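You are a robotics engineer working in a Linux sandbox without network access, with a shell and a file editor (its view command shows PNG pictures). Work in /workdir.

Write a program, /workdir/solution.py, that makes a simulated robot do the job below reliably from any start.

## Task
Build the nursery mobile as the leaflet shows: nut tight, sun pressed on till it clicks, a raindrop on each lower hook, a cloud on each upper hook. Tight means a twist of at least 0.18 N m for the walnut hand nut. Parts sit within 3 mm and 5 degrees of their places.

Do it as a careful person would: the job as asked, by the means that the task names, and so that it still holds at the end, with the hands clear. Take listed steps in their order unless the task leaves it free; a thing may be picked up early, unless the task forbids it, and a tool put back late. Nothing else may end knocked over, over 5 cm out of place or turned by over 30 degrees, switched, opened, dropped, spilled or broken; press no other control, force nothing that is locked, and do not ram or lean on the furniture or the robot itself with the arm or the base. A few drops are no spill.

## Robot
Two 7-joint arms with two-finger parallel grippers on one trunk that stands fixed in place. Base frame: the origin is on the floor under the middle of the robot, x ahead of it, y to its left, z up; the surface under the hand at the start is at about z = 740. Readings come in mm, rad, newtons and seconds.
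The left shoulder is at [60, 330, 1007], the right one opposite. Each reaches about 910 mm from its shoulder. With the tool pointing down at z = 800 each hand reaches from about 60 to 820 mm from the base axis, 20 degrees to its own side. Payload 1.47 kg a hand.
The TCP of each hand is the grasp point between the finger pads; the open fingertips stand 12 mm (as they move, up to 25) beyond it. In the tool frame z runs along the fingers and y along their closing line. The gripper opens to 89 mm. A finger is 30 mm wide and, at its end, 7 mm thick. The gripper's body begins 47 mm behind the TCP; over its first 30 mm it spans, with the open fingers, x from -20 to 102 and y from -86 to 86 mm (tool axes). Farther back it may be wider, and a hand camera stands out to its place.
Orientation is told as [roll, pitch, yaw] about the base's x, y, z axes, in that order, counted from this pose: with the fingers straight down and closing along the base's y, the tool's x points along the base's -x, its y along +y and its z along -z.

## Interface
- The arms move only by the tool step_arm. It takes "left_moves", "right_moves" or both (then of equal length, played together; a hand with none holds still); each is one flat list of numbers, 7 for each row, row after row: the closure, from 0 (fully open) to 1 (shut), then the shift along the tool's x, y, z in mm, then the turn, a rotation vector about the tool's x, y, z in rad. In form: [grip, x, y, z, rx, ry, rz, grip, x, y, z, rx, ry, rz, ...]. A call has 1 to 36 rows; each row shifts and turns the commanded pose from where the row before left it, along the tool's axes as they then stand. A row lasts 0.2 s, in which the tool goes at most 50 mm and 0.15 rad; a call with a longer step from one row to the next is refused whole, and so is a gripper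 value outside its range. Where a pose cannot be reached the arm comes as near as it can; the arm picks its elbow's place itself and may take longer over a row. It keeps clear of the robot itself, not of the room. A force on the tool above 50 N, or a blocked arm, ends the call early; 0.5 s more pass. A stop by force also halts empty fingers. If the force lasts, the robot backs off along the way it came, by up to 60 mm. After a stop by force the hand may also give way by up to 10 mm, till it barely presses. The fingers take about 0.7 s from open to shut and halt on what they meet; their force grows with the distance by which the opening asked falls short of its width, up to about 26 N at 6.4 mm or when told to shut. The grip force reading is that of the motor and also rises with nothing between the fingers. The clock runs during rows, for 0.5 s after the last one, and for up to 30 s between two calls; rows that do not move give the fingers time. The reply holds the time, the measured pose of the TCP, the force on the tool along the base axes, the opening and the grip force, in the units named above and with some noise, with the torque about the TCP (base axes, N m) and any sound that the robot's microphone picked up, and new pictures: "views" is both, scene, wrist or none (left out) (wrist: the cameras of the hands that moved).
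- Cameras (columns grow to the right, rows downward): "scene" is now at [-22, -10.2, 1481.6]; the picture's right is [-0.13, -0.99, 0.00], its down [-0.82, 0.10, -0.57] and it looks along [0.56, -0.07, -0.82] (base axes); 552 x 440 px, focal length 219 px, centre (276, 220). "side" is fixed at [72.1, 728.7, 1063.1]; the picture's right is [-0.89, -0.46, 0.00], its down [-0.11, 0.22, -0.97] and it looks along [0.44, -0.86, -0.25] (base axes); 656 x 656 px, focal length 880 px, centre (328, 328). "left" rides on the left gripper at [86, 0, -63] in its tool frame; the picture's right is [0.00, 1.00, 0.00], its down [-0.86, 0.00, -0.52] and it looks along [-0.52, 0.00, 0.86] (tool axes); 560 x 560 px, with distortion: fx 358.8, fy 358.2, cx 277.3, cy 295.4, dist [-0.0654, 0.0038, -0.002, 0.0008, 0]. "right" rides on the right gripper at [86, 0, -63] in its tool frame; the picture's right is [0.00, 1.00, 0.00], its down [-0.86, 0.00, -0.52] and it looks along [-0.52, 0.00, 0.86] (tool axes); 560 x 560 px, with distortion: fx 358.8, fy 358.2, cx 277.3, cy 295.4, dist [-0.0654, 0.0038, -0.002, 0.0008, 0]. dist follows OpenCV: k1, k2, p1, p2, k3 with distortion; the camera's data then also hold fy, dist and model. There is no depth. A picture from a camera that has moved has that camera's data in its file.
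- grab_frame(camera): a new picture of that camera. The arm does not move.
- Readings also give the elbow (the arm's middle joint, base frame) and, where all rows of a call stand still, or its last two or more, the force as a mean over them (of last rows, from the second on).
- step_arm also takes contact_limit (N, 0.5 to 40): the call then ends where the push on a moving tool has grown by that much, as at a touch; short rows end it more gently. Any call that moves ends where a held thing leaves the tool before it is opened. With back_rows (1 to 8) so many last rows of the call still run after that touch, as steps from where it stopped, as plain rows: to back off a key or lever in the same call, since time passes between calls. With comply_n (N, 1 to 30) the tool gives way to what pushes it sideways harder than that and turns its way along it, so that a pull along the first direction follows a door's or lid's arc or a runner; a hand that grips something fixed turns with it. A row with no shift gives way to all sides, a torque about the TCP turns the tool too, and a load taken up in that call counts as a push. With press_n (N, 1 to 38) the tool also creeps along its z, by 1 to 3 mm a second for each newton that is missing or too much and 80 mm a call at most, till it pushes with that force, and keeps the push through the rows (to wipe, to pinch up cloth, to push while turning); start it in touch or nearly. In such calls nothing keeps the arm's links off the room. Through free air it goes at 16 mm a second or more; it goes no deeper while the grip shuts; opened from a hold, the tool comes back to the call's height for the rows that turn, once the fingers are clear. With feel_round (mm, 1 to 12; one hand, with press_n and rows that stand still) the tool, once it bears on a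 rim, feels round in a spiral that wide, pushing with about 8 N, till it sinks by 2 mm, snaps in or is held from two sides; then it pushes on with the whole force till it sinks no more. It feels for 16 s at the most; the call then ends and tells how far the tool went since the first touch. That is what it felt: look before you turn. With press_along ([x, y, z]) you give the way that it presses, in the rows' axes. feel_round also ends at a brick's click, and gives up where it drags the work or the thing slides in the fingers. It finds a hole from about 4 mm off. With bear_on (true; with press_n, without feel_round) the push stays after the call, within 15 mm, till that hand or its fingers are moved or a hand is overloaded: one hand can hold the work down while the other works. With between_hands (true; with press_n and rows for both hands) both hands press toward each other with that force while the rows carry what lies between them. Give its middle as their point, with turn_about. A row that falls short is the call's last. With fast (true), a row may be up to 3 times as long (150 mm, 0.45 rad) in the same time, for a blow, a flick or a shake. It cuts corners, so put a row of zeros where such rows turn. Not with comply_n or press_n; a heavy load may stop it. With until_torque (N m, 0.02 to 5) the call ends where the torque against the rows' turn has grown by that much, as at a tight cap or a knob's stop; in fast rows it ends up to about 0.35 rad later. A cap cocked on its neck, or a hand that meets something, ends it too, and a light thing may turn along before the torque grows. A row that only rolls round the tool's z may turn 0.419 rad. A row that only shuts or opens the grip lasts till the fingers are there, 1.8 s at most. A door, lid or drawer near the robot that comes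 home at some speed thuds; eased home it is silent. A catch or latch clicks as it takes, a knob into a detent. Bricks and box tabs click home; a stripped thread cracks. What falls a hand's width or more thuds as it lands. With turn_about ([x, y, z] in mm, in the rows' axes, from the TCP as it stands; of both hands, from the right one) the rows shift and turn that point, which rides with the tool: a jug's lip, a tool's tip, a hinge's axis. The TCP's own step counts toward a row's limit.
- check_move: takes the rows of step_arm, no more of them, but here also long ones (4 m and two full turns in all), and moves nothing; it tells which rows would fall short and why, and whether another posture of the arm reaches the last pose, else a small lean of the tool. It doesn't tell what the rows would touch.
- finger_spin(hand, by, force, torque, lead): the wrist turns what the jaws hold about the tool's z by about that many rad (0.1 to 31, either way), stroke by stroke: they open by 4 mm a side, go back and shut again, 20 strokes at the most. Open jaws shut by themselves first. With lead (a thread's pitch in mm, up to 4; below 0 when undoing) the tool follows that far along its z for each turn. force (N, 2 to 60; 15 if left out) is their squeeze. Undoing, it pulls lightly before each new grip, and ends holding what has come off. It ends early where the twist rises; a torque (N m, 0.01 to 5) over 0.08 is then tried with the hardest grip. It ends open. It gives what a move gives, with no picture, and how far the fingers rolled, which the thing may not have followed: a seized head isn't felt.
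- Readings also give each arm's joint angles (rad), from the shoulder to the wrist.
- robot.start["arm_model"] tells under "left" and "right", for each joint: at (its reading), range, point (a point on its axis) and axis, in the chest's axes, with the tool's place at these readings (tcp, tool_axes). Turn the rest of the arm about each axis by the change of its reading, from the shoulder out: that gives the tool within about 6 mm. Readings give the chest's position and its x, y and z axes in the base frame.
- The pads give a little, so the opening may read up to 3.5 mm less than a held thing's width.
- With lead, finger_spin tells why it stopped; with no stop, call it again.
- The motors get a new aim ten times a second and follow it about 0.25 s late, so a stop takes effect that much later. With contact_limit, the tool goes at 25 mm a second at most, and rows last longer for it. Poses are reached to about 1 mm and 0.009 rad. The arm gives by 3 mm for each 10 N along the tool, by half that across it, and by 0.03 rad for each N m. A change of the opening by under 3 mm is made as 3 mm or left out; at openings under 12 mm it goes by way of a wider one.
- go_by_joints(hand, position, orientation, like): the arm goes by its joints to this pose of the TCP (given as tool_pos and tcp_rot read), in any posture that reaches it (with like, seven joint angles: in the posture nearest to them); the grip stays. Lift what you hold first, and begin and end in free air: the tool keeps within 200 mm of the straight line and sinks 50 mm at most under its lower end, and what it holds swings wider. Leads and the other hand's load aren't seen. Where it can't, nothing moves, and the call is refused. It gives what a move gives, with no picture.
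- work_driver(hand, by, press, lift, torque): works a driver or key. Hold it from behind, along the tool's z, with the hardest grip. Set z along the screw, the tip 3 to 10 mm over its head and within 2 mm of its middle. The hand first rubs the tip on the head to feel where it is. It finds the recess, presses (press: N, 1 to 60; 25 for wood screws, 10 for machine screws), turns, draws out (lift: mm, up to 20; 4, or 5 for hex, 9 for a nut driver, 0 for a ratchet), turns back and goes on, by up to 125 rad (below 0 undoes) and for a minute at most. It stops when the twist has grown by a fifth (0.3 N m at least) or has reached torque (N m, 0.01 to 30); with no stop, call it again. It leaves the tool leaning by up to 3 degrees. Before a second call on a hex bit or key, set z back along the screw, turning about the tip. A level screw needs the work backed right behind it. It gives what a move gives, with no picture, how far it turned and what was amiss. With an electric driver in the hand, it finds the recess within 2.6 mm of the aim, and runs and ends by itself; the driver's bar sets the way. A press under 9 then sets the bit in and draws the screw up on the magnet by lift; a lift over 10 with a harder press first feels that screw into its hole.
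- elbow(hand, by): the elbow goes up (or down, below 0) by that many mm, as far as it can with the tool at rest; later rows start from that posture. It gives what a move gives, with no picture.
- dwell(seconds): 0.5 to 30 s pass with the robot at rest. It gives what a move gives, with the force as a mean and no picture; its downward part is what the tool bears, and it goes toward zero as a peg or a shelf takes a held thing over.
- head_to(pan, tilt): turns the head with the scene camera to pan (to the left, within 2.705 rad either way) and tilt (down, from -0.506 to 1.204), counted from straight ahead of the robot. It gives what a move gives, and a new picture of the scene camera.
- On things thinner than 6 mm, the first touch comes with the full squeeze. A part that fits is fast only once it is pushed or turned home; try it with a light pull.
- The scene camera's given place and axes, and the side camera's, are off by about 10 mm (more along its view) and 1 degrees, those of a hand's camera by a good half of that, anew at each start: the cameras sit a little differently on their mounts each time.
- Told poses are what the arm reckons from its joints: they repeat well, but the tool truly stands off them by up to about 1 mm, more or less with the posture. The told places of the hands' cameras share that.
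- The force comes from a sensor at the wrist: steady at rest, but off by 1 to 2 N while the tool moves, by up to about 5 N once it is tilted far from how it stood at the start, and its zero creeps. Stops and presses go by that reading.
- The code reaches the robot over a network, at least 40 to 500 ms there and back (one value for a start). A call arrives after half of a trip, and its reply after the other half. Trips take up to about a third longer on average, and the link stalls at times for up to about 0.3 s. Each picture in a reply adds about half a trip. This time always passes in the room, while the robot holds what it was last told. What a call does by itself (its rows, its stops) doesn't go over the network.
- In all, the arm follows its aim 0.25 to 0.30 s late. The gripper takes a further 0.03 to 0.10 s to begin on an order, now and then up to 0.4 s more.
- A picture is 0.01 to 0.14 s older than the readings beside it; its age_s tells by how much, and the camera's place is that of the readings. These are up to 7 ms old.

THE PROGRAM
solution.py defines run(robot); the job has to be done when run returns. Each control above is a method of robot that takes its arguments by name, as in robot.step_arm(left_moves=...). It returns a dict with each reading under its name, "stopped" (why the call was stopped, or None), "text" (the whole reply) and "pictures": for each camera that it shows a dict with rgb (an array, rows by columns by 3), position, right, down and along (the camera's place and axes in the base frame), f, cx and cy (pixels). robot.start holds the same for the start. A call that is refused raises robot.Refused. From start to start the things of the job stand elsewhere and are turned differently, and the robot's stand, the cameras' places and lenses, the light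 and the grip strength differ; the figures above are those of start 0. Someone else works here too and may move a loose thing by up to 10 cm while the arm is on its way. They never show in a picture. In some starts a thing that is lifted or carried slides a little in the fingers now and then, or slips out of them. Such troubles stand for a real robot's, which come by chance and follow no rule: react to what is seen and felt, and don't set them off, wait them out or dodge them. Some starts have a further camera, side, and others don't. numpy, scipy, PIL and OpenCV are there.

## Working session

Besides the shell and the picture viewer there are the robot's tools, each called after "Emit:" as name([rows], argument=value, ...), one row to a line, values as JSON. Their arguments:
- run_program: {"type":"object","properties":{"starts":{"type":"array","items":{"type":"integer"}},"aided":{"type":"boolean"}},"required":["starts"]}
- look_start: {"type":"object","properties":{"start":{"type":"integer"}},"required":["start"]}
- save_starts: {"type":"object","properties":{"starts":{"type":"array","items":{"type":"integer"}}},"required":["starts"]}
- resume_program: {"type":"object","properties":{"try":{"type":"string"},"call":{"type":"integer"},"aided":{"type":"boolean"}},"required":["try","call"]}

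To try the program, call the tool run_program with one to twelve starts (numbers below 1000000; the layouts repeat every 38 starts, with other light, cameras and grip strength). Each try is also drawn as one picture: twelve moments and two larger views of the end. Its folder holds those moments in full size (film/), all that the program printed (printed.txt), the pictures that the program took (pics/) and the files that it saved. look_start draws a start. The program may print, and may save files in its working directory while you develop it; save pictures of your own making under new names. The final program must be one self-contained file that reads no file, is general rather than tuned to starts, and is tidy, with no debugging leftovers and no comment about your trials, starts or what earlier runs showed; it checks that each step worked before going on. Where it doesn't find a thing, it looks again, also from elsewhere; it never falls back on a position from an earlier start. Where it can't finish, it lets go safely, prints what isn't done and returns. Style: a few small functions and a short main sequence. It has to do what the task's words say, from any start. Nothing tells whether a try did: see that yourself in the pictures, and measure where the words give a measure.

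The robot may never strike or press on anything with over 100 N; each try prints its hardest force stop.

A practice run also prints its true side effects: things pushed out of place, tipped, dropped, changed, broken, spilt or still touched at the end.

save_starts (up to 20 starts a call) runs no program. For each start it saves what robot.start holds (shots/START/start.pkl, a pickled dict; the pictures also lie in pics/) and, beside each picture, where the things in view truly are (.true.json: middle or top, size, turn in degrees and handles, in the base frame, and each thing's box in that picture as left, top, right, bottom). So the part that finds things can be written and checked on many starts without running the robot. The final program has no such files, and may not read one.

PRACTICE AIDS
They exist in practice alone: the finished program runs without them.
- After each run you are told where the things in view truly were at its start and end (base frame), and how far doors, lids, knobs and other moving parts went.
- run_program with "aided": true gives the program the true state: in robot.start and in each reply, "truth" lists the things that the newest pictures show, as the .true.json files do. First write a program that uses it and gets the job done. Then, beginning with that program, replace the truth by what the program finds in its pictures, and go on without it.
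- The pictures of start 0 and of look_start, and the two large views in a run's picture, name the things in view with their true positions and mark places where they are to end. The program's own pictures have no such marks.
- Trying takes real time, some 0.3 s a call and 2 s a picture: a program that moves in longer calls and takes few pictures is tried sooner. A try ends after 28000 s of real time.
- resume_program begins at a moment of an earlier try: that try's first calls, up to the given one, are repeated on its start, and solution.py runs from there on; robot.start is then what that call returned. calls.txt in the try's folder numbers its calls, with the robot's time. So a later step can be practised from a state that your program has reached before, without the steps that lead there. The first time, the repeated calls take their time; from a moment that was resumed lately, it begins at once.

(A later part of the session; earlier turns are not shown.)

```bash
cd /workdir; cat src/60_look.py src/70_handle.py
```

```text
# ---------------------------------------------------------------- looking round

def calibrate(arm):
    """Finds how the hand's camera really sits, from the outlines of its own fingers. Gives a view of the board."""
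    side, sights = np.sign(arm.rest[1, 3]), []
    arm.swing(arm.chain.solve(pose(440, 20 + 60 * side, 1070, -side * np.pi / 2, .45) @ DOWN)[0])
    for opening in (22., 45., 67., 89.):
        arm.spread(opening)
        view = View(arm.look().picture, np.eye(4), NOMINAL_MOUNT, arm.gap)
        view.free[5:-5, 5:-5] = 1
        sights.append((view, fingers(arm.gap)))
    guesses = [pose(x, y, z) for x in range(-15, 16, 3) for y in range(-12, 13, 3) for z in range(-18, 19, 3)]
    rough = explore(sights, guesses, np.zeros(3), [1.5, 1.5, 1.5, .008, .008, .008], (3, 2, 1.2, .8))
    fine = refine(sights, rough, np.eye(4), [8, 8, 8, .03, .03, .03], (6, 4, 3, 2, 1.5, 1.5))
    note('calibrate', arm.side, match(sights, fine), difference(fine, np.eye(4)))  #DBG
    if match(sights, fine)[0] < .5:
        raise Trouble(f'the {arm.side} camera does not show the fingers clearly')
    arm.mount = inverse(fine) @ NOMINAL_MOUNT
    view = View(view.picture, arm.tool, arm.mount, arm.gap)
    arm.swing(arm.chain.solve(arm.rest)[0])
    return view


def aim_camera(cell, arm):
    """Corrects the camera's tilt by how the base's hole wanders while the hand turns above it. Gives the hole's poses."""
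    cell.take_over(arm)
    posture = np.nan_to_num(arm.chain.solve([pose(*cell.base.pose[:2, 3], 1030, yaw) @ DOWN for yaw in (0, np.pi)]))
    posture, holes, tools = posture[np.argmax(posture[:, 3])], [], []
    for posture[6] in (-2.1, 0, 2.1):
        cell.travel(arm, arm.chain.forward(posture)[0][0])
        where, quality = fit([(arm.look(), BASE.shape)], cell.base.pose, 24, [3, 3, 0, 0, 0, .05], [9, 9, 0, 0, 0, 1])
        if quality < FOUND:
            raise Trouble('the base is not where it was')
        holes.append(where @ pose(z=24))
        tools.append(arm.tool)
    points, pivot = np.array(holes)[:, :, 3:], 20 * UP
    seen, true = ((inverse(tools) @ point).mean(0)[:3, 0] - pivot for point in (points, points.mean(0)))
    arm.mount = stirred(arm.mount, pose(*pivot), np.r_[0, 0, 0, np.cross(unit(seen), unit(true))])[0]
    note('aim', arm.side, points.mean(0)[:3, 0], 'bias', seen - true, 'spread', (inverse(tools) @ (points - points.mean(0)))[:, :2, 0].ravel().round(1).tolist(), [np.degrees(heading(hole)) for hole in holes])  #DBG
    return holes


def find_base(cell):
    """Brings both arms to rest, with their cameras calibrated, and finds the mobile's base."""
    for arm in cell.arms:
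        arm.line(pose(z=max(0, 1100 - arm.tool[2, 3])) @ arm.tool, stride=40.)
    for arm in cell.arms:
        arm.swing(arm.chain.solve(arm.rest)[0])
    views = [calibrate(arm) for arm in cell.arms]
    found = [locate(views, BASE, point, pose(*point))
             for point in patches(views, BASE, grid(np.eye(4), (300, 720), (-200, 260)))[:8]]
    where, quality = max(found, key=lambda result: result[1], default=(None, 0))
    note('base', where is not None and where[:3, 3], [result[1] for result in found])  #DBG
    if quality < FOUND:
        raise Trouble('the base is not to be seen')
    cell.frame = cell.base.pose = pose(*where[:2, 3], BOARD, (heading(where) + np.pi / 4) % (np.pi / 2) - np.pi / 4)
    holes = np.array([hole for arm in cell.arms for hole in aim_camera(cell, arm)])
    cell.frame = cell.base.pose = pose(*holes[:, :2, 3].mean(0), BOARD, heading(holes.mean(0)))


def vacant(cell, point):
    """Whether a part could be at this place: it is neither another known thing nor part of the surroundings."""
    x, y, _ = carried(inverse(cell.frame), point[None])[0]
    taken = [size(spot(part)[:2] - point[:2]) < part.kind.spot[1] + 13
             for part in (*cell.loose(), cell.base, cell.holder) if part.pose is not None]
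    return not (any(taken) or x < -220 or (x > 165 and abs(y) < 225) or (x > 75 and y < -315))


def identify(cell, views):
    """Gives a pose to each thing that has none, as far as the views show it. The plainest kinds come first."""
    area = grid(cell.frame, (-250, 250), (-450, 350))
    for kind in (TEAL_RING, RED_RING, SUN, DROP, HOLDER, SMALL_CROSS, SLEEVE, CLOUD, NUT, LARGE_CROSS):
        lost = [part for part in (cell.holder, *cell.parts) if part.kind is kind and part.pose is None]
        points = [point for point in patches(views, kind, area) if vacant(cell, point)] if lost else []
        doubtful = {}
        for point in points[:12 + 5 * len(lost)]:
            if lost and vacant(cell, point):
                where, quality = locate(views, kind, point, cell.frame)
                note('identify', kind.name, quality, true_error(Part(kind), where) if quality else '')  #DBG
                if quality > SURE and vacant(cell, spot(Part(kind, where))):
                    lost.pop().pose = where
                elif quality > FOUND - .08:
                    doubtful[Part(kind, where)] = quality
        for part in sorted(doubtful, key=doubtful.get, reverse=True):
            with suppress(Trouble):
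                if lost and vacant(cell, spot(part)):
                    where, quality = locate([cell.look_at(spot(part), 230)], kind, spot(part), cell.frame)
                    note('inspect', kind.name, doubtful[part], quality, true_error(part, where) if quality else '')  #DBG
                    if quality > SURE - .08:
                        lost.pop().pose = where
    post = cell.first(POST)
    if post.pose is None and cell.holder.pose is not None:
        post.pose = cell.holder.pose @ pose(z=2)


def survey(cell):
    """Looks over the work place, and again from other places, till it is known where all the parts are."""
    left, right = cell.arms
    targets = [(right, 50, -120), (right, 50, -320), (right, -120, -320), (right, -120, -120),
               (left, -120, 60), (left, -100, 230), (left, 80, 230), (left, 50, 40)]
    for shift, distance in ((0, 330), (-45, 290), (45, 290)):
        views = []
        for arm, x, y in targets:
            with suppress(Trouble):
                views.append(cell.look_at((cell.frame @ pose(x + shift, y + shift))[:3, 3], distance, arm))
        record('survey', views=views, frame=cell.frame)  #DBG
        for part in cell.loose() + [cell.holder] * (cell.holder.pose is not None):
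            sights = best_sights(views, part.kind, spot(part))
            if sights and refit(part, [view for view, _ in sights])[1] < FOUND:
                note('gone', part.kind.name, part.pose[:3, 3])  #DBG
                part.pose = None
        identify(cell, views)
        compare(cell)  #DBG
        if all(part.pose is not None for part in cell.parts):
            return


def learn_hold(arm):
    """Sees how the load sits in the fingers, and keeps its outline just as it shows there."""
    grip, kind = arm.grip, arm.load.kind
    squash = np.diag([1, min(1., arm.gap / grip.width) if grip.tight else 1., 1, 1])
    shape = Shape(moved(inverse(arm.hold) @ squash @ arm.hold, kind.shape.probes))
    view, turn = arm.look().in_hand(), .05 if kind in (LARGE_CROSS, SMALL_CROSS) else 1e-4
    prior = arm.hold  #DBG
    arm.hold = refine([(view, shape)], arm.hold, pose(z=17), [1.5, .3, .1, .003, .003, turn])
    arm.outline = view.traced(shape, arm.hold)
    record('learn', view=view, kind=kind.name, shape=shape, prior=prior, firm=arm.hold)  #DBG
    note('  learn', match([(view, shape)], arm.hold), match([(view, arm.outline)], arm.hold), difference(arm.hold, prior), true_error(arm.load, arm.tool @ arm.hold))  #DBG


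def check_hold(arm, view):
    """Sees that the load is still in the hand, and whether it has slid there."""
    sights, height = [(view.in_hand(), arm.outline)], (inverse(arm.hold) @ pose(z=17))[2, 3]
    turn = .03 * (arm.load.kind in (LARGE_CROSS, SMALL_CROSS))
    slid, quality = fit(sights, arm.hold, height, [3, 0, 4, 0, .05, turn], [4, .3, 4, .003, .03, turn])
    record('hold', view=sights[0][0], kind=arm.load.kind.name, shape=arm.outline, prior=arm.hold, firm=slid)  #DBG
    note('hold', arm.load.kind.name, arm.gap, match(sights, arm.hold), 'slid', quality, difference(slid, arm.hold), true_error(arm.load, arm.tool @ arm.hold))  #DBG
    if quality < .25 or not arm.has(arm.grip.width):
        raise Trouble(f'the {arm.load.kind.name} is not in the hand')
    if quality > match(sights, arm.hold)[0] + .08:
        arm.hold = slid


def track(cell, part, views, shape, height, rise):
    """Sees where a part of the mobile is, by a shape in its frame; the rest of the mobile is shifted with it."""
    sights = [(view, shape) for view in views]
    turn = .02 * (part.kind not in (POST, BASE))
    where, quality = fit(sights, part.pose, height, [2, 2, 0, 0, 0, turn], [4, 4, rise, 0, 0, turn * 3])
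    record('track', views=views, kind=part.kind.name, shape=shape, prior=part.pose, fit=where)  #DBG
    note('track', part.kind.name, quality, where[:3, 3], difference(where, part.pose))  #DBG
    if quality < .3:
        raise Trouble(f'the {part.kind.name} is not where it was')
    where[2, 3] = part.pose[2, 3]
    shift = pose(*(where - part.pose)[:3, 3])
    for other in cell.mobile():
        other.pose = shift @ other.pose
    part.pose = where


def confirm(cell, arm, part):
    """Sees that a part that was just let go is where it was meant to be, if need be from other places as well."""
    turn = .05 * bool(part.kind.symmetry)
    for distance in (0, 200, 260):
        view = cell.look_at(spot(part), distance, cell.other(arm) if distance > 200 else arm) if distance else arm.look()
        where, quality = fit([(view, part.kind.shape)], part.pose, part.kind.spot[3],
                             [1.5, 1.5, 0, 0, 0, turn], [3, 3, .5, .02, .02, turn * 2])
        record('confirm', view=view, kind=part.kind.name, prior=part.pose, fit=where)  #DBG
        note('confirm', part.kind.name, quality, difference(where, part.pose), true_error(part, part.pose))  #DBG
        if quality > .3 and gap_between(where, part.pose) < 7:
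            return
    part.pose = None
    raise Trouble(f'the {part.kind.name} did not stay in its place')


# ---------------------------------------------------------------- handling parts

def pick(cell, plan):
    """Takes a part from where it lies, or from the other hand, and lifts it."""
    arm, part, grip, giver = plan.arm, plan.part, plan.grip, cell.other(plan.arm)
    note('pick', part.kind.name, arm.side, part.pose[:3, 3], 'worth', plan.worth, 'grip', list(part.kind.grips).index(grip) if grip in part.kind.grips else 'body')  #DBG
    if plan.worth < 0:
        raise Trouble(f'there is no room to take the {part.kind.name}')
    if giver.load is not part:
        cell.take_over(arm)
    arm.spread(grip.wide)
    part.pose = plan.start
    views = cell.look_twice(arm, part.pose @ grip.tool @ pose(z=-80), spot(part), part.kind in STACK or not stands(part))
    where, quality = refit(part, views)
    record('pick', views=views, kind=part.kind.name, prior=part.pose, fit=where)  #DBG
    note('  seen', quality, where[:3, 3], difference(where, part.pose), true_error(part, where))  #DBG
    if quality < .33:
        raise Trouble(f'the {part.kind.name} is not where it was')
    part.pose, tool = where, where @ grip.tool
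    arm.glide(tool @ pose(z=-35), tool, limit=3.)
    offset = difference(inverse(arm.tool) @ tool, np.eye(4)) * [1, 0, 1, 0, 1, 0]
    arm.spread(grip.tight)
    note('  shut', arm.gap, arm.force, offset)  #DBG
    if not arm.has(grip.width):
        arm.spread(grip.wide)
        raise Trouble(f'the fingers missed the {part.kind.name}')
    arm.load, arm.grip, arm.origin = part, grip, part.pose
    arm.hold = nudged(np.eye(4), offset)[0] @ inverse(grip.tool)
    if giver.load is part:
        giver.release()
        cell.park(giver)
    learn_hold(arm)
    arm.trail = [pose(z=80) @ arm.tool]
    arm.withdraw()


def let_go(arm, where):
    part, part.pose = arm.load, where
    arm.release()
    return part


def feel_in(arm, seat):
    """Lowers the tool to its seat. Where the load is held up, it taps round that place till the load goes on."""
    pattern = [pose(radius * np.cos(turn), radius * np.sin(turn), 0, twist * np.cos(3 * turn))
               for radius, count, twist in ((0, 1, 0), (1.1, 6, .02), (2.1, 12, .04), (3.2, 18, .02)) for turn in angles(count)]
    limit, stride, slack = TOUCH.get(arm.load.kind, (3.5, 2.5, 9))
    aim, level = seat, np.inf
    while True:
        arm.line(pose(z=-1.5) @ aim, limit, stride)
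        short = arm.tool[2, 3] - seat[2, 3]
        note('  tap', (aim - seat)[:2, 3], 'short', short, arm.force)  #DBG
        if short < slack:
            return
        if short < level - 3:
            level, aims = short, [pose(*aim[:3, 3]) @ offset @ pose(*-aim[:3, 3]) @ aim for offset in pattern]
        if not aims:
            raise Trouble(f'the {arm.load.kind.name} does not go in')
        aim = aims.pop(0)
        arm.line(pose(z=3) @ arm.tool)
        arm.line(pose(z=short + 3) @ aim)


def ease_over(arm, rim):
    """Works a soft ring over a rim, which can't be felt through it, in a slow spiral. Rim: the tool's pose there."""
    for _ in range(3):
        arm.glide(pose(z=3) @ rim)
        for step in range(1, 25):
            radius, turn = min(.25 * step, 2.8), step * np.pi / 3
            arm.line(pose(radius * np.cos(turn), radius * np.sin(turn), 1.5 - step / 3) @ rim)
        arm.line(pose(z=-10) @ rim)
        before = rim @ arm.hold
        check_hold(arm, arm.look())
        note('eased', difference(arm.tool @ arm.hold, before))  #DBG
        if (arm.tool @ arm.hold)[2, 3] < before[2, 3] - 6:
            return
        rim = pose(*(before - rim @ arm.hold)[:3, 3]) @ rim
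    raise Trouble(f'the {arm.load.kind.name} does not go over the shoulder of the post')


def put_down(cell, arm, goal):
    """Sets the load on the board, or the post back into its holder."""
    seat = goal @ inverse(arm.hold)
    cell.travel(arm, pose(z=80) @ seat)
    arm.glide(pose(z=30) @ seat)
    if arm.load.kind is POST:
        feel_in(arm, seat)
    else:
        arm.line(pose(z=-.7) @ seat, 2.5, 2.5)
    return let_go(arm, goal)


def free_places(cell, part):
    """Upright poses for a part on the board, clear of the mobile and of the other things, the freest first."""
    def extent(thing):
        return (size(thing.kind.shape.balls[:, :2]) + thing.kind.shape.balls[:, 3]).max()

    points = grid(cell.frame, (-180, 125), (-270, 271))[::15, ::15].reshape(-1, 3)
    others = [other for other in (*cell.loose(), cell.holder) if other is not part]
    free = np.min([size(points - spot(other) * [1, 1, 0]) - extent(other) for other in others]
                  + [size(points[:, :2] - cell.base.pose[:2, 3]) - 125], 0) - extent(part)
    worth = np.minimum(free, 40) - .03 * size(points - spot(part) * [1, 1, 0])
    yaws = angles(4 * part.kind.symmetry)[:4] if part.kind.symmetry else [0.]
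    return [pose(x, y, BOARD, yaw) for x, y, _ in points[free > 15][np.argsort(-worth[free > 15])] for yaw in yaws]


def move_aside(cell, part, prospect):
    """Moves a part to a free place, if there is one that gives it a better prospect. Tells whether it did."""
    best, start, least = None, part.pose, prospect() + 2
    for goal in free_places(cell, part)[:60]:
        part.pose = goal
        onward, part.pose = prospect(), start
        if onward > least:
            plan = cell.plan(part, from_above(goal), cell.obstacles(part), part.kind.grips + part.kind.spare_grips)
            if min(onward, plan.worth) > least:
                best, least = plan, min(onward, plan.worth)
                if least > PLENTY - 5:
                    break
    note('aside', part.kind.name, start[:3, 3], least, best and best.way[-1][:3, 3])  #DBG
    if best is None or least < 0:
        return False
    pick(cell, best)
    check_hold(best.arm, best.arm.look())
    confirm(cell, best.arm, put_down(cell, best.arm, best.way[-1]))
    return True


def plan_to_right(cell, part):
    """The best plan to take a lying part by its body and hold it upright for the other hand."""
    height, tight, width = part.kind.body
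    upward = np.arctan2(part.pose[2, 1], part.pose[2, 0])
    grips = [grip(height + more, width + 13, tight, width, side * tilt(part.pose), (0, depth),
                  upward + (side < 0) * np.pi) for more, depth in ((0, 15), (5, 15), (0, 20), (-9, 20)) for side in (-1, 1)]
    stands = np.array([[pose(x, 0, 1010, yaw)] for x in (300, 360) for yaw in angles(12)])
    return cell.plan(part, stands, cell.obstacles(part), grips)


def fetch(cell, kind, ways, ignored=()):
    """Takes a part of this kind in a grip that suits one of the ways, on which the ignored things don't count."""
    def planned(part):
        return plan_to_right(cell, part) if lies(part) else cell.plan(part, ways, cell.obstacles(part, *ignored))

    if not cell.loose(kind):
        raise Trouble(f'no {kind.name} is to be seen')
    plan = max(map(planned, cell.loose(kind)), key=lambda plan: plan.worth + 4 * lies(plan.part))
    part = plan.part
    for thing in sorted(cell.loose(), key=lambda thing: size(spot(thing) - spot(part)))[:3]:
        if plan.worth < ENOUGH and not lies(thing) and move_aside(cell, thing, lambda: planned(part).worth):
            plan = planned(part)
    pick(cell, plan)
    if lies(part):
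        cell.travel(plan.arm, plan.way[-1] @ inverse(plan.arm.hold))
        check_hold(plan.arm, plan.arm.look())
        part.pose = plan.arm.tool @ plan.arm.hold
        plan = planned(part)
        pick(cell, plan)
    return plan


def recover(cell):
    """Frees both hands, putting back what they hold."""
    for arm in cell.arms:
        arm.withdraw()
        if arm.load is not None:
            arm.spread(0.)
            if arm.gap < 1.2:
                arm.load.pose, arm.load = None, None
    for arm in cell.arms:
        if arm.load is not None:
            cell.take_over(arm)
            goals = np.array([arm.origin, *free_places(cell, arm.load)[:80]])
            room = cell.rooms(arm, from_above(goals), [replace(arm.grip, tool=inverse(arm.hold))], cell.obstacles())[0]
            put_down(cell, arm, goals[np.argmax((room > 0) & (goals[:, 2, 3] < 800))])
```

```bash
cd /workdir; cat src/80_steps.py; cat dev.py; cat build.py; ls runs | tail -20
```

```text
# ---------------------------------------------------------------- the steps of the job

TRIES = 4


def hook(cross, kind, number):
    """The frame of a hook for this sort of ornament: under its dip, at the cross's foot, with x outward."""
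    _, hollow, bearing = HOOKS[kind]
    return cross @ pose(yaw=bearing + number * np.pi / 2) @ pose(hollow)


def on_hook(where, kind, out=0., up=-3.5, lean=0.):
    """The pose of an ornament with its eye at this place of a hook's frame; by default, as it hangs."""
    return where @ pose(out, 0, up, pitch=lean) @ pose(z=-kind.eye, yaw=np.pi / 2)


def hook_ways(where, kind):
    """An ornament's ways over a hook's ball to the dip. They lean the hand more or less away from the post."""
    steps = (34, 30), (30, 16), (16, 15), (11, 10.5), (0, 4)
    return np.array([[on_hook(where, kind, out, up, lean - out / 140) for out, up in steps] for lean in (.13, .2, .3)])


def make_room(cell):
    """Moves away the parts that could not be reached any more once the crosses are on the post."""
    foot = cell.base.pose @ pose(z=4)
    coming = [Part(kind, foot @ pose(z=height)) for kind, (_, height) in STACK.items()]
    coming += [Part(kind, on_hook(hook(foot @ pose(z=STACK[cross][1]), kind, number), kind))
               for kind, (cross, _, _) in HOOKS.items() for number in range(4)]

    def prospect(part):
        turn = min(cell.parts.index(part), len(STACK))
        balls = cell.obstacles(part, *cell.parts[:turn], extra=coming[:turn] if part.kind in STACK else coming)
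        starts = from_above(part.pose @ alike(part.kind))
        return max(cell.rooms(arm, starts, part.kind.grips[:1 if part.kind is DROP else 3], balls).max() for arm in cell.arms)

    for part in cell.loose(SLEEVE, RED_RING, NUT, SUN, DROP, CLOUD):
        if gap_between(part.pose, foot) < 180 and prospect(part) < ENOUGH + 2:
            move_aside(cell, part, lambda: prospect(part))


def landmark(cell):
    """The part that the next one of the stack goes on, the shape to know it by, and that shape's height."""
    post = cell.first(POST)
    if not post.mounted:
        return cell.base, BASE.shape, 24
    if not cell.first(SLEEVE).mounted:
        return post, Shape(STUD, block(10, 115, 178, BEECH, 5)), 200
    return post, Shape(STUD), 200


def stack(cell, kind):
    """Puts a part on the post, or the post into the base."""
    below, shape, height = landmark(cell)
    release, end = (level + 4 * (kind is POST) for level in STACK[kind])
    entry = 20 if kind is POST else 207 - release
    plan = fetch(cell, kind, from_above(below.pose @ pose(z=release), entry + 65), cell.mobile())
    arm, goal = plan.arm, inverse(below.pose) @ plan.way[-1]
    views = cell.look_twice(arm, plan.way[0] @ inverse(arm.hold), below.pose[:3, 3])
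    check_hold(arm, views[-1])
    track(cell, below, views, shape, height, 3 if len(views) > 1 else .3)
    seat = below.pose @ goal @ inverse(arm.hold)
    arm.glide(pose(z=entry + 6) @ seat)
    if kind is TEAL_RING:
        ease_over(arm, pose(z=78) @ seat)
        seat = pose(z=(seat @ inverse(arm.grip.tool) - seat @ arm.hold)[2, 3]) @ seat
    feel_in(arm, seat)
    if kind is POST:
        arm.wait(4, press_n=10)
    part = let_go(arm, below.pose @ goal @ pose(z=end - release if kind is LARGE_CROSS else 0))
    confirm(cell, arm, part)
    part.mounted = True


def steady(cell, arm):
    """Presses the base down with shut fingers, between two arms of the large cross, and keeps it so."""
    press = grip(33, 0, 0, 0, -.66, (0, 24), np.pi)
    ways = np.array([[cell.base.pose @ pose(yaw=np.pi / 4 + turn + aside) @ pose(47)]
                     for aside in (0, .15, -.15) for turn in angles(4)])
    tool = ways[np.argmax(cell.rooms(arm, ways, [press], cell.obstacles(cell.base, cell.first(TEAL_RING))))][0] @ press.tool
    cell.take_over(arm)
    arm.spread(0.)
    cell.travel(arm, tool @ pose(z=-80))
    arm.glide(tool @ pose(z=-12))
    if arm.line(tool @ pose(z=6), 3., 2.):
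        raise Trouble('the base is not under the fingers')
    along = unit(.45 * UP - .55 * arm.tool[2, :3])
    arm.wait(6, press_n=25, bear_on=True, press_along=along.tolist())
    note('steady', arm.side, arm.tool[:3, 3], arm.force)  #DBG


def tighten(cell):
    """Runs the nut down and tightens it, while the other hand keeps the base from turning along."""
    nut = cell.first(NUT)
    left, right = cell.arms
    tools = from_above(nut.pose @ alike(NUT))
    rooms = [cell.rooms(arm, tools, NUT.grips, cell.obstacles(*cell.mobile()))[0] for arm in cell.arms]
    arm = right if rooms[1].max() > ENOUGH else left
    steady(cell, cell.other(arm))
    arm.spread(NUT.grips[0].wide)
    nut.pose = tools[np.argmax(rooms[arm is right]), -1]
    views = cell.look_twice(arm, nut.pose @ NUT.grips[0].tool @ pose(z=-70), nut.pose[:3, 3])
    track(cell, nut, views, NUT.shape, 9, 3)
    tool = nut.pose @ NUT.grips[0].tool
    arm.glide(tool)
    for _ in range(5):
        reply = arm.call('finger_spin', hand=arm.side, by=31, force=15, torque=.25, lead=1.25)
        nut.pose = pose(z=arm.tool[2, 3] - tool[2, 3]) @ tool @ inverse(NUT.grips[0].tool)
        note('spin', arm.tool[:3, 3], reply['text'][:200].split('\n')[0], [line for line in reply['text'].split('\n') if 'roll' in line or 'stopped' in line])  #DBG
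        if 'rose to the torque' in reply['text']:
            break
    else:
        raise Trouble('the nut does not get tight')
    arm.grip = NUT.grips[0]
    arm.release()
    cell.park(arm)
    cell.other(arm).withdraw()
    if nut.pose[2, 3] > cell.first(POST).pose[2, 3] + STACK[NUT][1] + 2.5:
        raise Trouble('the nut is stuck before its seat')


def press_sun(cell):
    """Presses the sun down with shut fingers till it clicks."""
    sun = cell.first(SUN)
    arm = min(cell.arms, key=lambda arm: gap_between(arm.tool, sun.pose))
    top = pose(*sun.pose[:2, 3], sun.pose[2, 3] + 55, heading(arm.tool @ DOWN)) @ DOWN
    cell.travel(arm, pose(z=25) @ top)
    arm.spread(0.)
    arm.trail = [pose(z=60) @ top]
    arm.line(pose(z=-8) @ top, 2., 2.)
    note('sun top', arm.tool[:3, 3], top[2, 3])  #DBG
    clicked = any(arm.wait(5, press_n=force).get('heard') for force in (18, 24, 32))
    note('pressed', clicked, arm.tool[:3, 3], arm.force)  #DBG
    arm.withdraw()
    if not clicked:
        raise Trouble('the sun did not click')


def hang(cell, kind, number):
    """Threads an ornament's eye over a hook."""
    cross = cell.first(HOOKS[kind][0])
    plan = fetch(cell, kind, hook_ways(hook(cross.pose, kind, number), kind), [cross])
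    arm, way = plan.arm, inverse(cross.pose) @ plan.way
    cell.travel(arm, plan.way[0] @ inverse(arm.hold))
    view = arm.look()
    check_hold(arm, view)
    track(cell, cross, [view], Shape(hooks(*HOOKS[kind][1:])), 11, .3)
    tools = cross.pose @ way @ inverse(arm.hold) @ pose(-1.2)
    arm.glide(tools[1], limit=3.)
    arm.glide(*tools[2:], limit=2.5, stride=4.)
    part = let_go(arm, on_hook(hook(cross.pose, kind, number), kind))
    confirm(cell, arm, part)
    part.mounted = True


def hooks_from_left(cell, kind):
    cross = cell.first(HOOKS[kind][0])
    return sorted(range(4), key=lambda number: -hook(cross.pose, kind, number)[1, 3])


def attempt(cell, step, *arguments):
    """Does a step. After trouble it frees the hands, looks round and begins the step anew."""
    if begin(cell, step, arguments):  #DBG
        return  #DBG
    for tries_left in reversed(range(TRIES)):
        try:
            return step(cell, *arguments)
        except Trouble as trouble:
            print(f'{step.__name__}: {trouble}')
            note('TROUBLE', trouble)  #DBG
            recover(cell)
            if not tries_left:
                raise
            if cell.frame is not None:
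                survey(cell)


def run(robot):
    robot = watched(robot)  #DBG
    cell = Cell(robot)
    try:
        attempt(cell, find_base)
        attempt(cell, survey)
        for kind in STACK:
            if kind in (POST, LARGE_CROSS):
                attempt(cell, make_room)
            attempt(cell, stack, kind)
            if kind is NUT:
                attempt(cell, tighten)
        attempt(cell, press_sun)
        for kind in HOOKS:
            for number in hooks_from_left(cell, kind):
                attempt(cell, hang, kind, number)
    except Trouble as trouble:
        missing = [part.kind.name for part in cell.parts if not part.mounted]
        print(f'Not finished, because {trouble}. Not in place: {", ".join(missing) or "nothing"}.')
    for arm in cell.arms:
        with suppress(Trouble):
            cell.park(arm)
    finish(cell)  #DBG
import pickle,time,os,traceback
np.set_printoptions(precision=2,suppress=True,linewidth=250)
RESUME=None      # (run folder, step index)
STOP_AFTER=999
CAP=1500
class Capped(Exception): pass
import collections
PLANS=collections.deque(maxlen=8)
D=dict(calls=0,step=0,rec=0,truth=[],time=0.,robot=None,skip=0)
NAMES={'blue felt raindrop':DROP,'white felt cloud':CLOUD,'teal felt ring':TEAL_RING,'red spacer ring':RED_RING,'yellow felt sun':SUN,'mobile post':POST,'large hook cross':LARGE_CROSS,'small hook cross':SMALL_CROSS,'white spacer sleeve':SLEEVE,'walnut hand nut':NUT}
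HALF={DROP:32,CLOUD:27.5,TEAL_RING:5,RED_RING:5,SUN:15,POST:103.5,LARGE_CROSS:9,SMALL_CROSS:9,SLEEVE:22,NUT:7}
def fmt(x):
    if isinstance(x,(float,np.floating)): return '%.2f'%x
    if isinstance(x,np.ndarray) and x.shape==(6,): return str(np.r_[x[:3],np.degrees(x[3:])].round(1)).replace('  ',' ')
    if isinstance(x,np.ndarray) and x.shape==(1,): return '%.2f'%x[0]
    if isinstance(x,np.ndarray): return str(x.round(1)).replace('  ',' ')
    if isinstance(x,list): return '['+' '.join(fmt(y) for y in x)+']'
    return str(x)
def note(*a):
    with open('notes.txt','a') as f: f.write('%d %.0fs '%(D['calls'],D['time'])+' '.join(fmt(x) for x in a)+'\n')
def pack(x):
    if isinstance(x,View):
        pic={k:v for k,v in x.picture.items() if k!='rgb'}; pic['png']=cv2.imencode('.png',x.picture['rgb'])[1]
        return dict(view=1,pic=pic,tool=x.tool,mount=inverse(x.tool)@x.camera,gap=x.gap)
    if isinstance(x,Shape): return x.probes
    if isinstance(x,list): return [pack(y) for y in x]
    return x
def record(tag,**k):
    D['rec']+=1
    pickle.dump(dict({a:pack(b) for a,b in k.items()},truth=D['truth'],calls=D['calls']),open('rec_%03d_%s.pkl'%(D['calls'],tag),'wb'))
def true_error(part,where):
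    T=[t for t in D['truth'] if NAMES.get(t['name']) is part.kind]
    if not T: return ''
    c=carried(where,HALF[part.kind]*UP[None])[0]; t=min(T,key=lambda t:size(c-t['centre'])); per=360/max(part.kind.symmetry,1)
    return 'TRUE e%s yaw %.0f tilt %.0f/%s'%(fmt(c-t['centre']),(np.degrees(heading(where))-t['yaw']+per/2)%per-per/2 if part.kind.symmetry else 0,np.degrees(tilt(where)),t['tilt'])
def compare(cell):
    for p in cell.parts:
        if not p.mounted: note('  ',p.kind.name,'LOST' if p.pose is None else (fmt(p.pose[:3,3]),true_error(p,p.pose)))
class Watched:
    def __init__(s,robot):
        s.robot,s.Refused=robot,robot.Refused; s.start=dict(robot.start); s.see(s.start)
        if RESUME:
            old=pickle.load(open('/workdir/runs/%s/state_%02d.pkl'%RESUME,'rb')); s.start={**old['start'],**s.start}; D['old']=old; D['calls']=old['calls']
        D['start']={k:s.start[k] for k in('arm_model','chest position')}
    def see(s,r):
        D['time']=r.get('time',0); new=r.get('truth') or []
        D['truth']=new+[t for t in D['truth'] if not any(n['name']==t['name'] and (size(np.subtract(n['centre'],t['centre']))<12 or NAMES.get(n['name']) not in(DROP,CLOUD)) for n in new)]
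    def __getattr__(s,name):
        def call(**k):
            D['calls']+=1
            if D['time']>CAP: raise Capped()
            r=getattr(s.robot,name)(**k); s.see(r)
            if r.get('stopped') and 'as much as was asked' not in r['stopped']: note('STOP',name,r['stopped'][:110])
            if r.get('heard'): note('HEARD',r['heard'])
            return r
        return call
def watched(robot): return Watched(robot)
def things(cell): return [cell.base,cell.holder,*cell.parts]
def begin(cell,step,arguments):
    D['step']+=1
    if RESUME and D['step']==1:
        old=D['old']; cell.frame=old['frame']
        for p,(w,m) in zip(things(cell),old['parts']): p.pose,p.mounted=w,m
        for a,(m,o) in zip(cell.arms,old['arms']): a.mount,a.opening=m,o
    if RESUME and D['step']<RESUME[1]: return True
    if D['step']>STOP_AFTER: return True
    pickle.dump(dict(calls=D['calls'],start=D['start'],frame=cell.frame,parts=[(p.pose,p.mounted) for p in things(cell)],arms=[(a.mount,a.opening) for a in cell.arms]),open('state_%02d.pkl'%D['step'],'wb'))
    note('=== STEP',D['step'],step.__name__,*[getattr(a,'name',a) for a in arguments])
def finish(cell): note('=== END','cpu %.0f'%time.process_time())
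_run=run
def run(robot):
    try: _run(robot)
    except Capped: print('CAPPED'); note('=== CAPPED','cpu %.0f'%time.process_time())
TRIES=3
_attempt=attempt
def attempt(cell,step,*a):
    try: _attempt(cell,step,*a)
    except Trouble as e:
        note('GAVE UP',e)
        if step is not hang and step is not tighten and step is not press_sun: raise
import glob,sys,re
def source(debug=True,files=None):
    out=''
    for f in sorted(glob.glob('/workdir/src/*.py')):
        if files and not any(f.split('/')[-1].startswith(x) for x in files): continue
        for l in open(f):
            if l.rstrip().endswith('#DBG') and not debug: continue
            out+=l
    return out
if __name__=='__main__':
    mode=sys.argv[1]
    if mode=='final': s=source(False)
    else:
        s=source(True)+'\n\n'+open('/workdir/dev.py').read()
        if mode!='dev': s+='\n\n'+open(mode).read()
    open('/workdir/solution.py','w').write(s)
022_start0
022_start12
022_start4
023_start12
024_start0
025_start0
026_start12
027_start0
028_start27
028_start35
029_start0
029_start39
029_start41
029_start42
029_start43
029_start45
029_start52
029_start57
029_start58
029_start59
```

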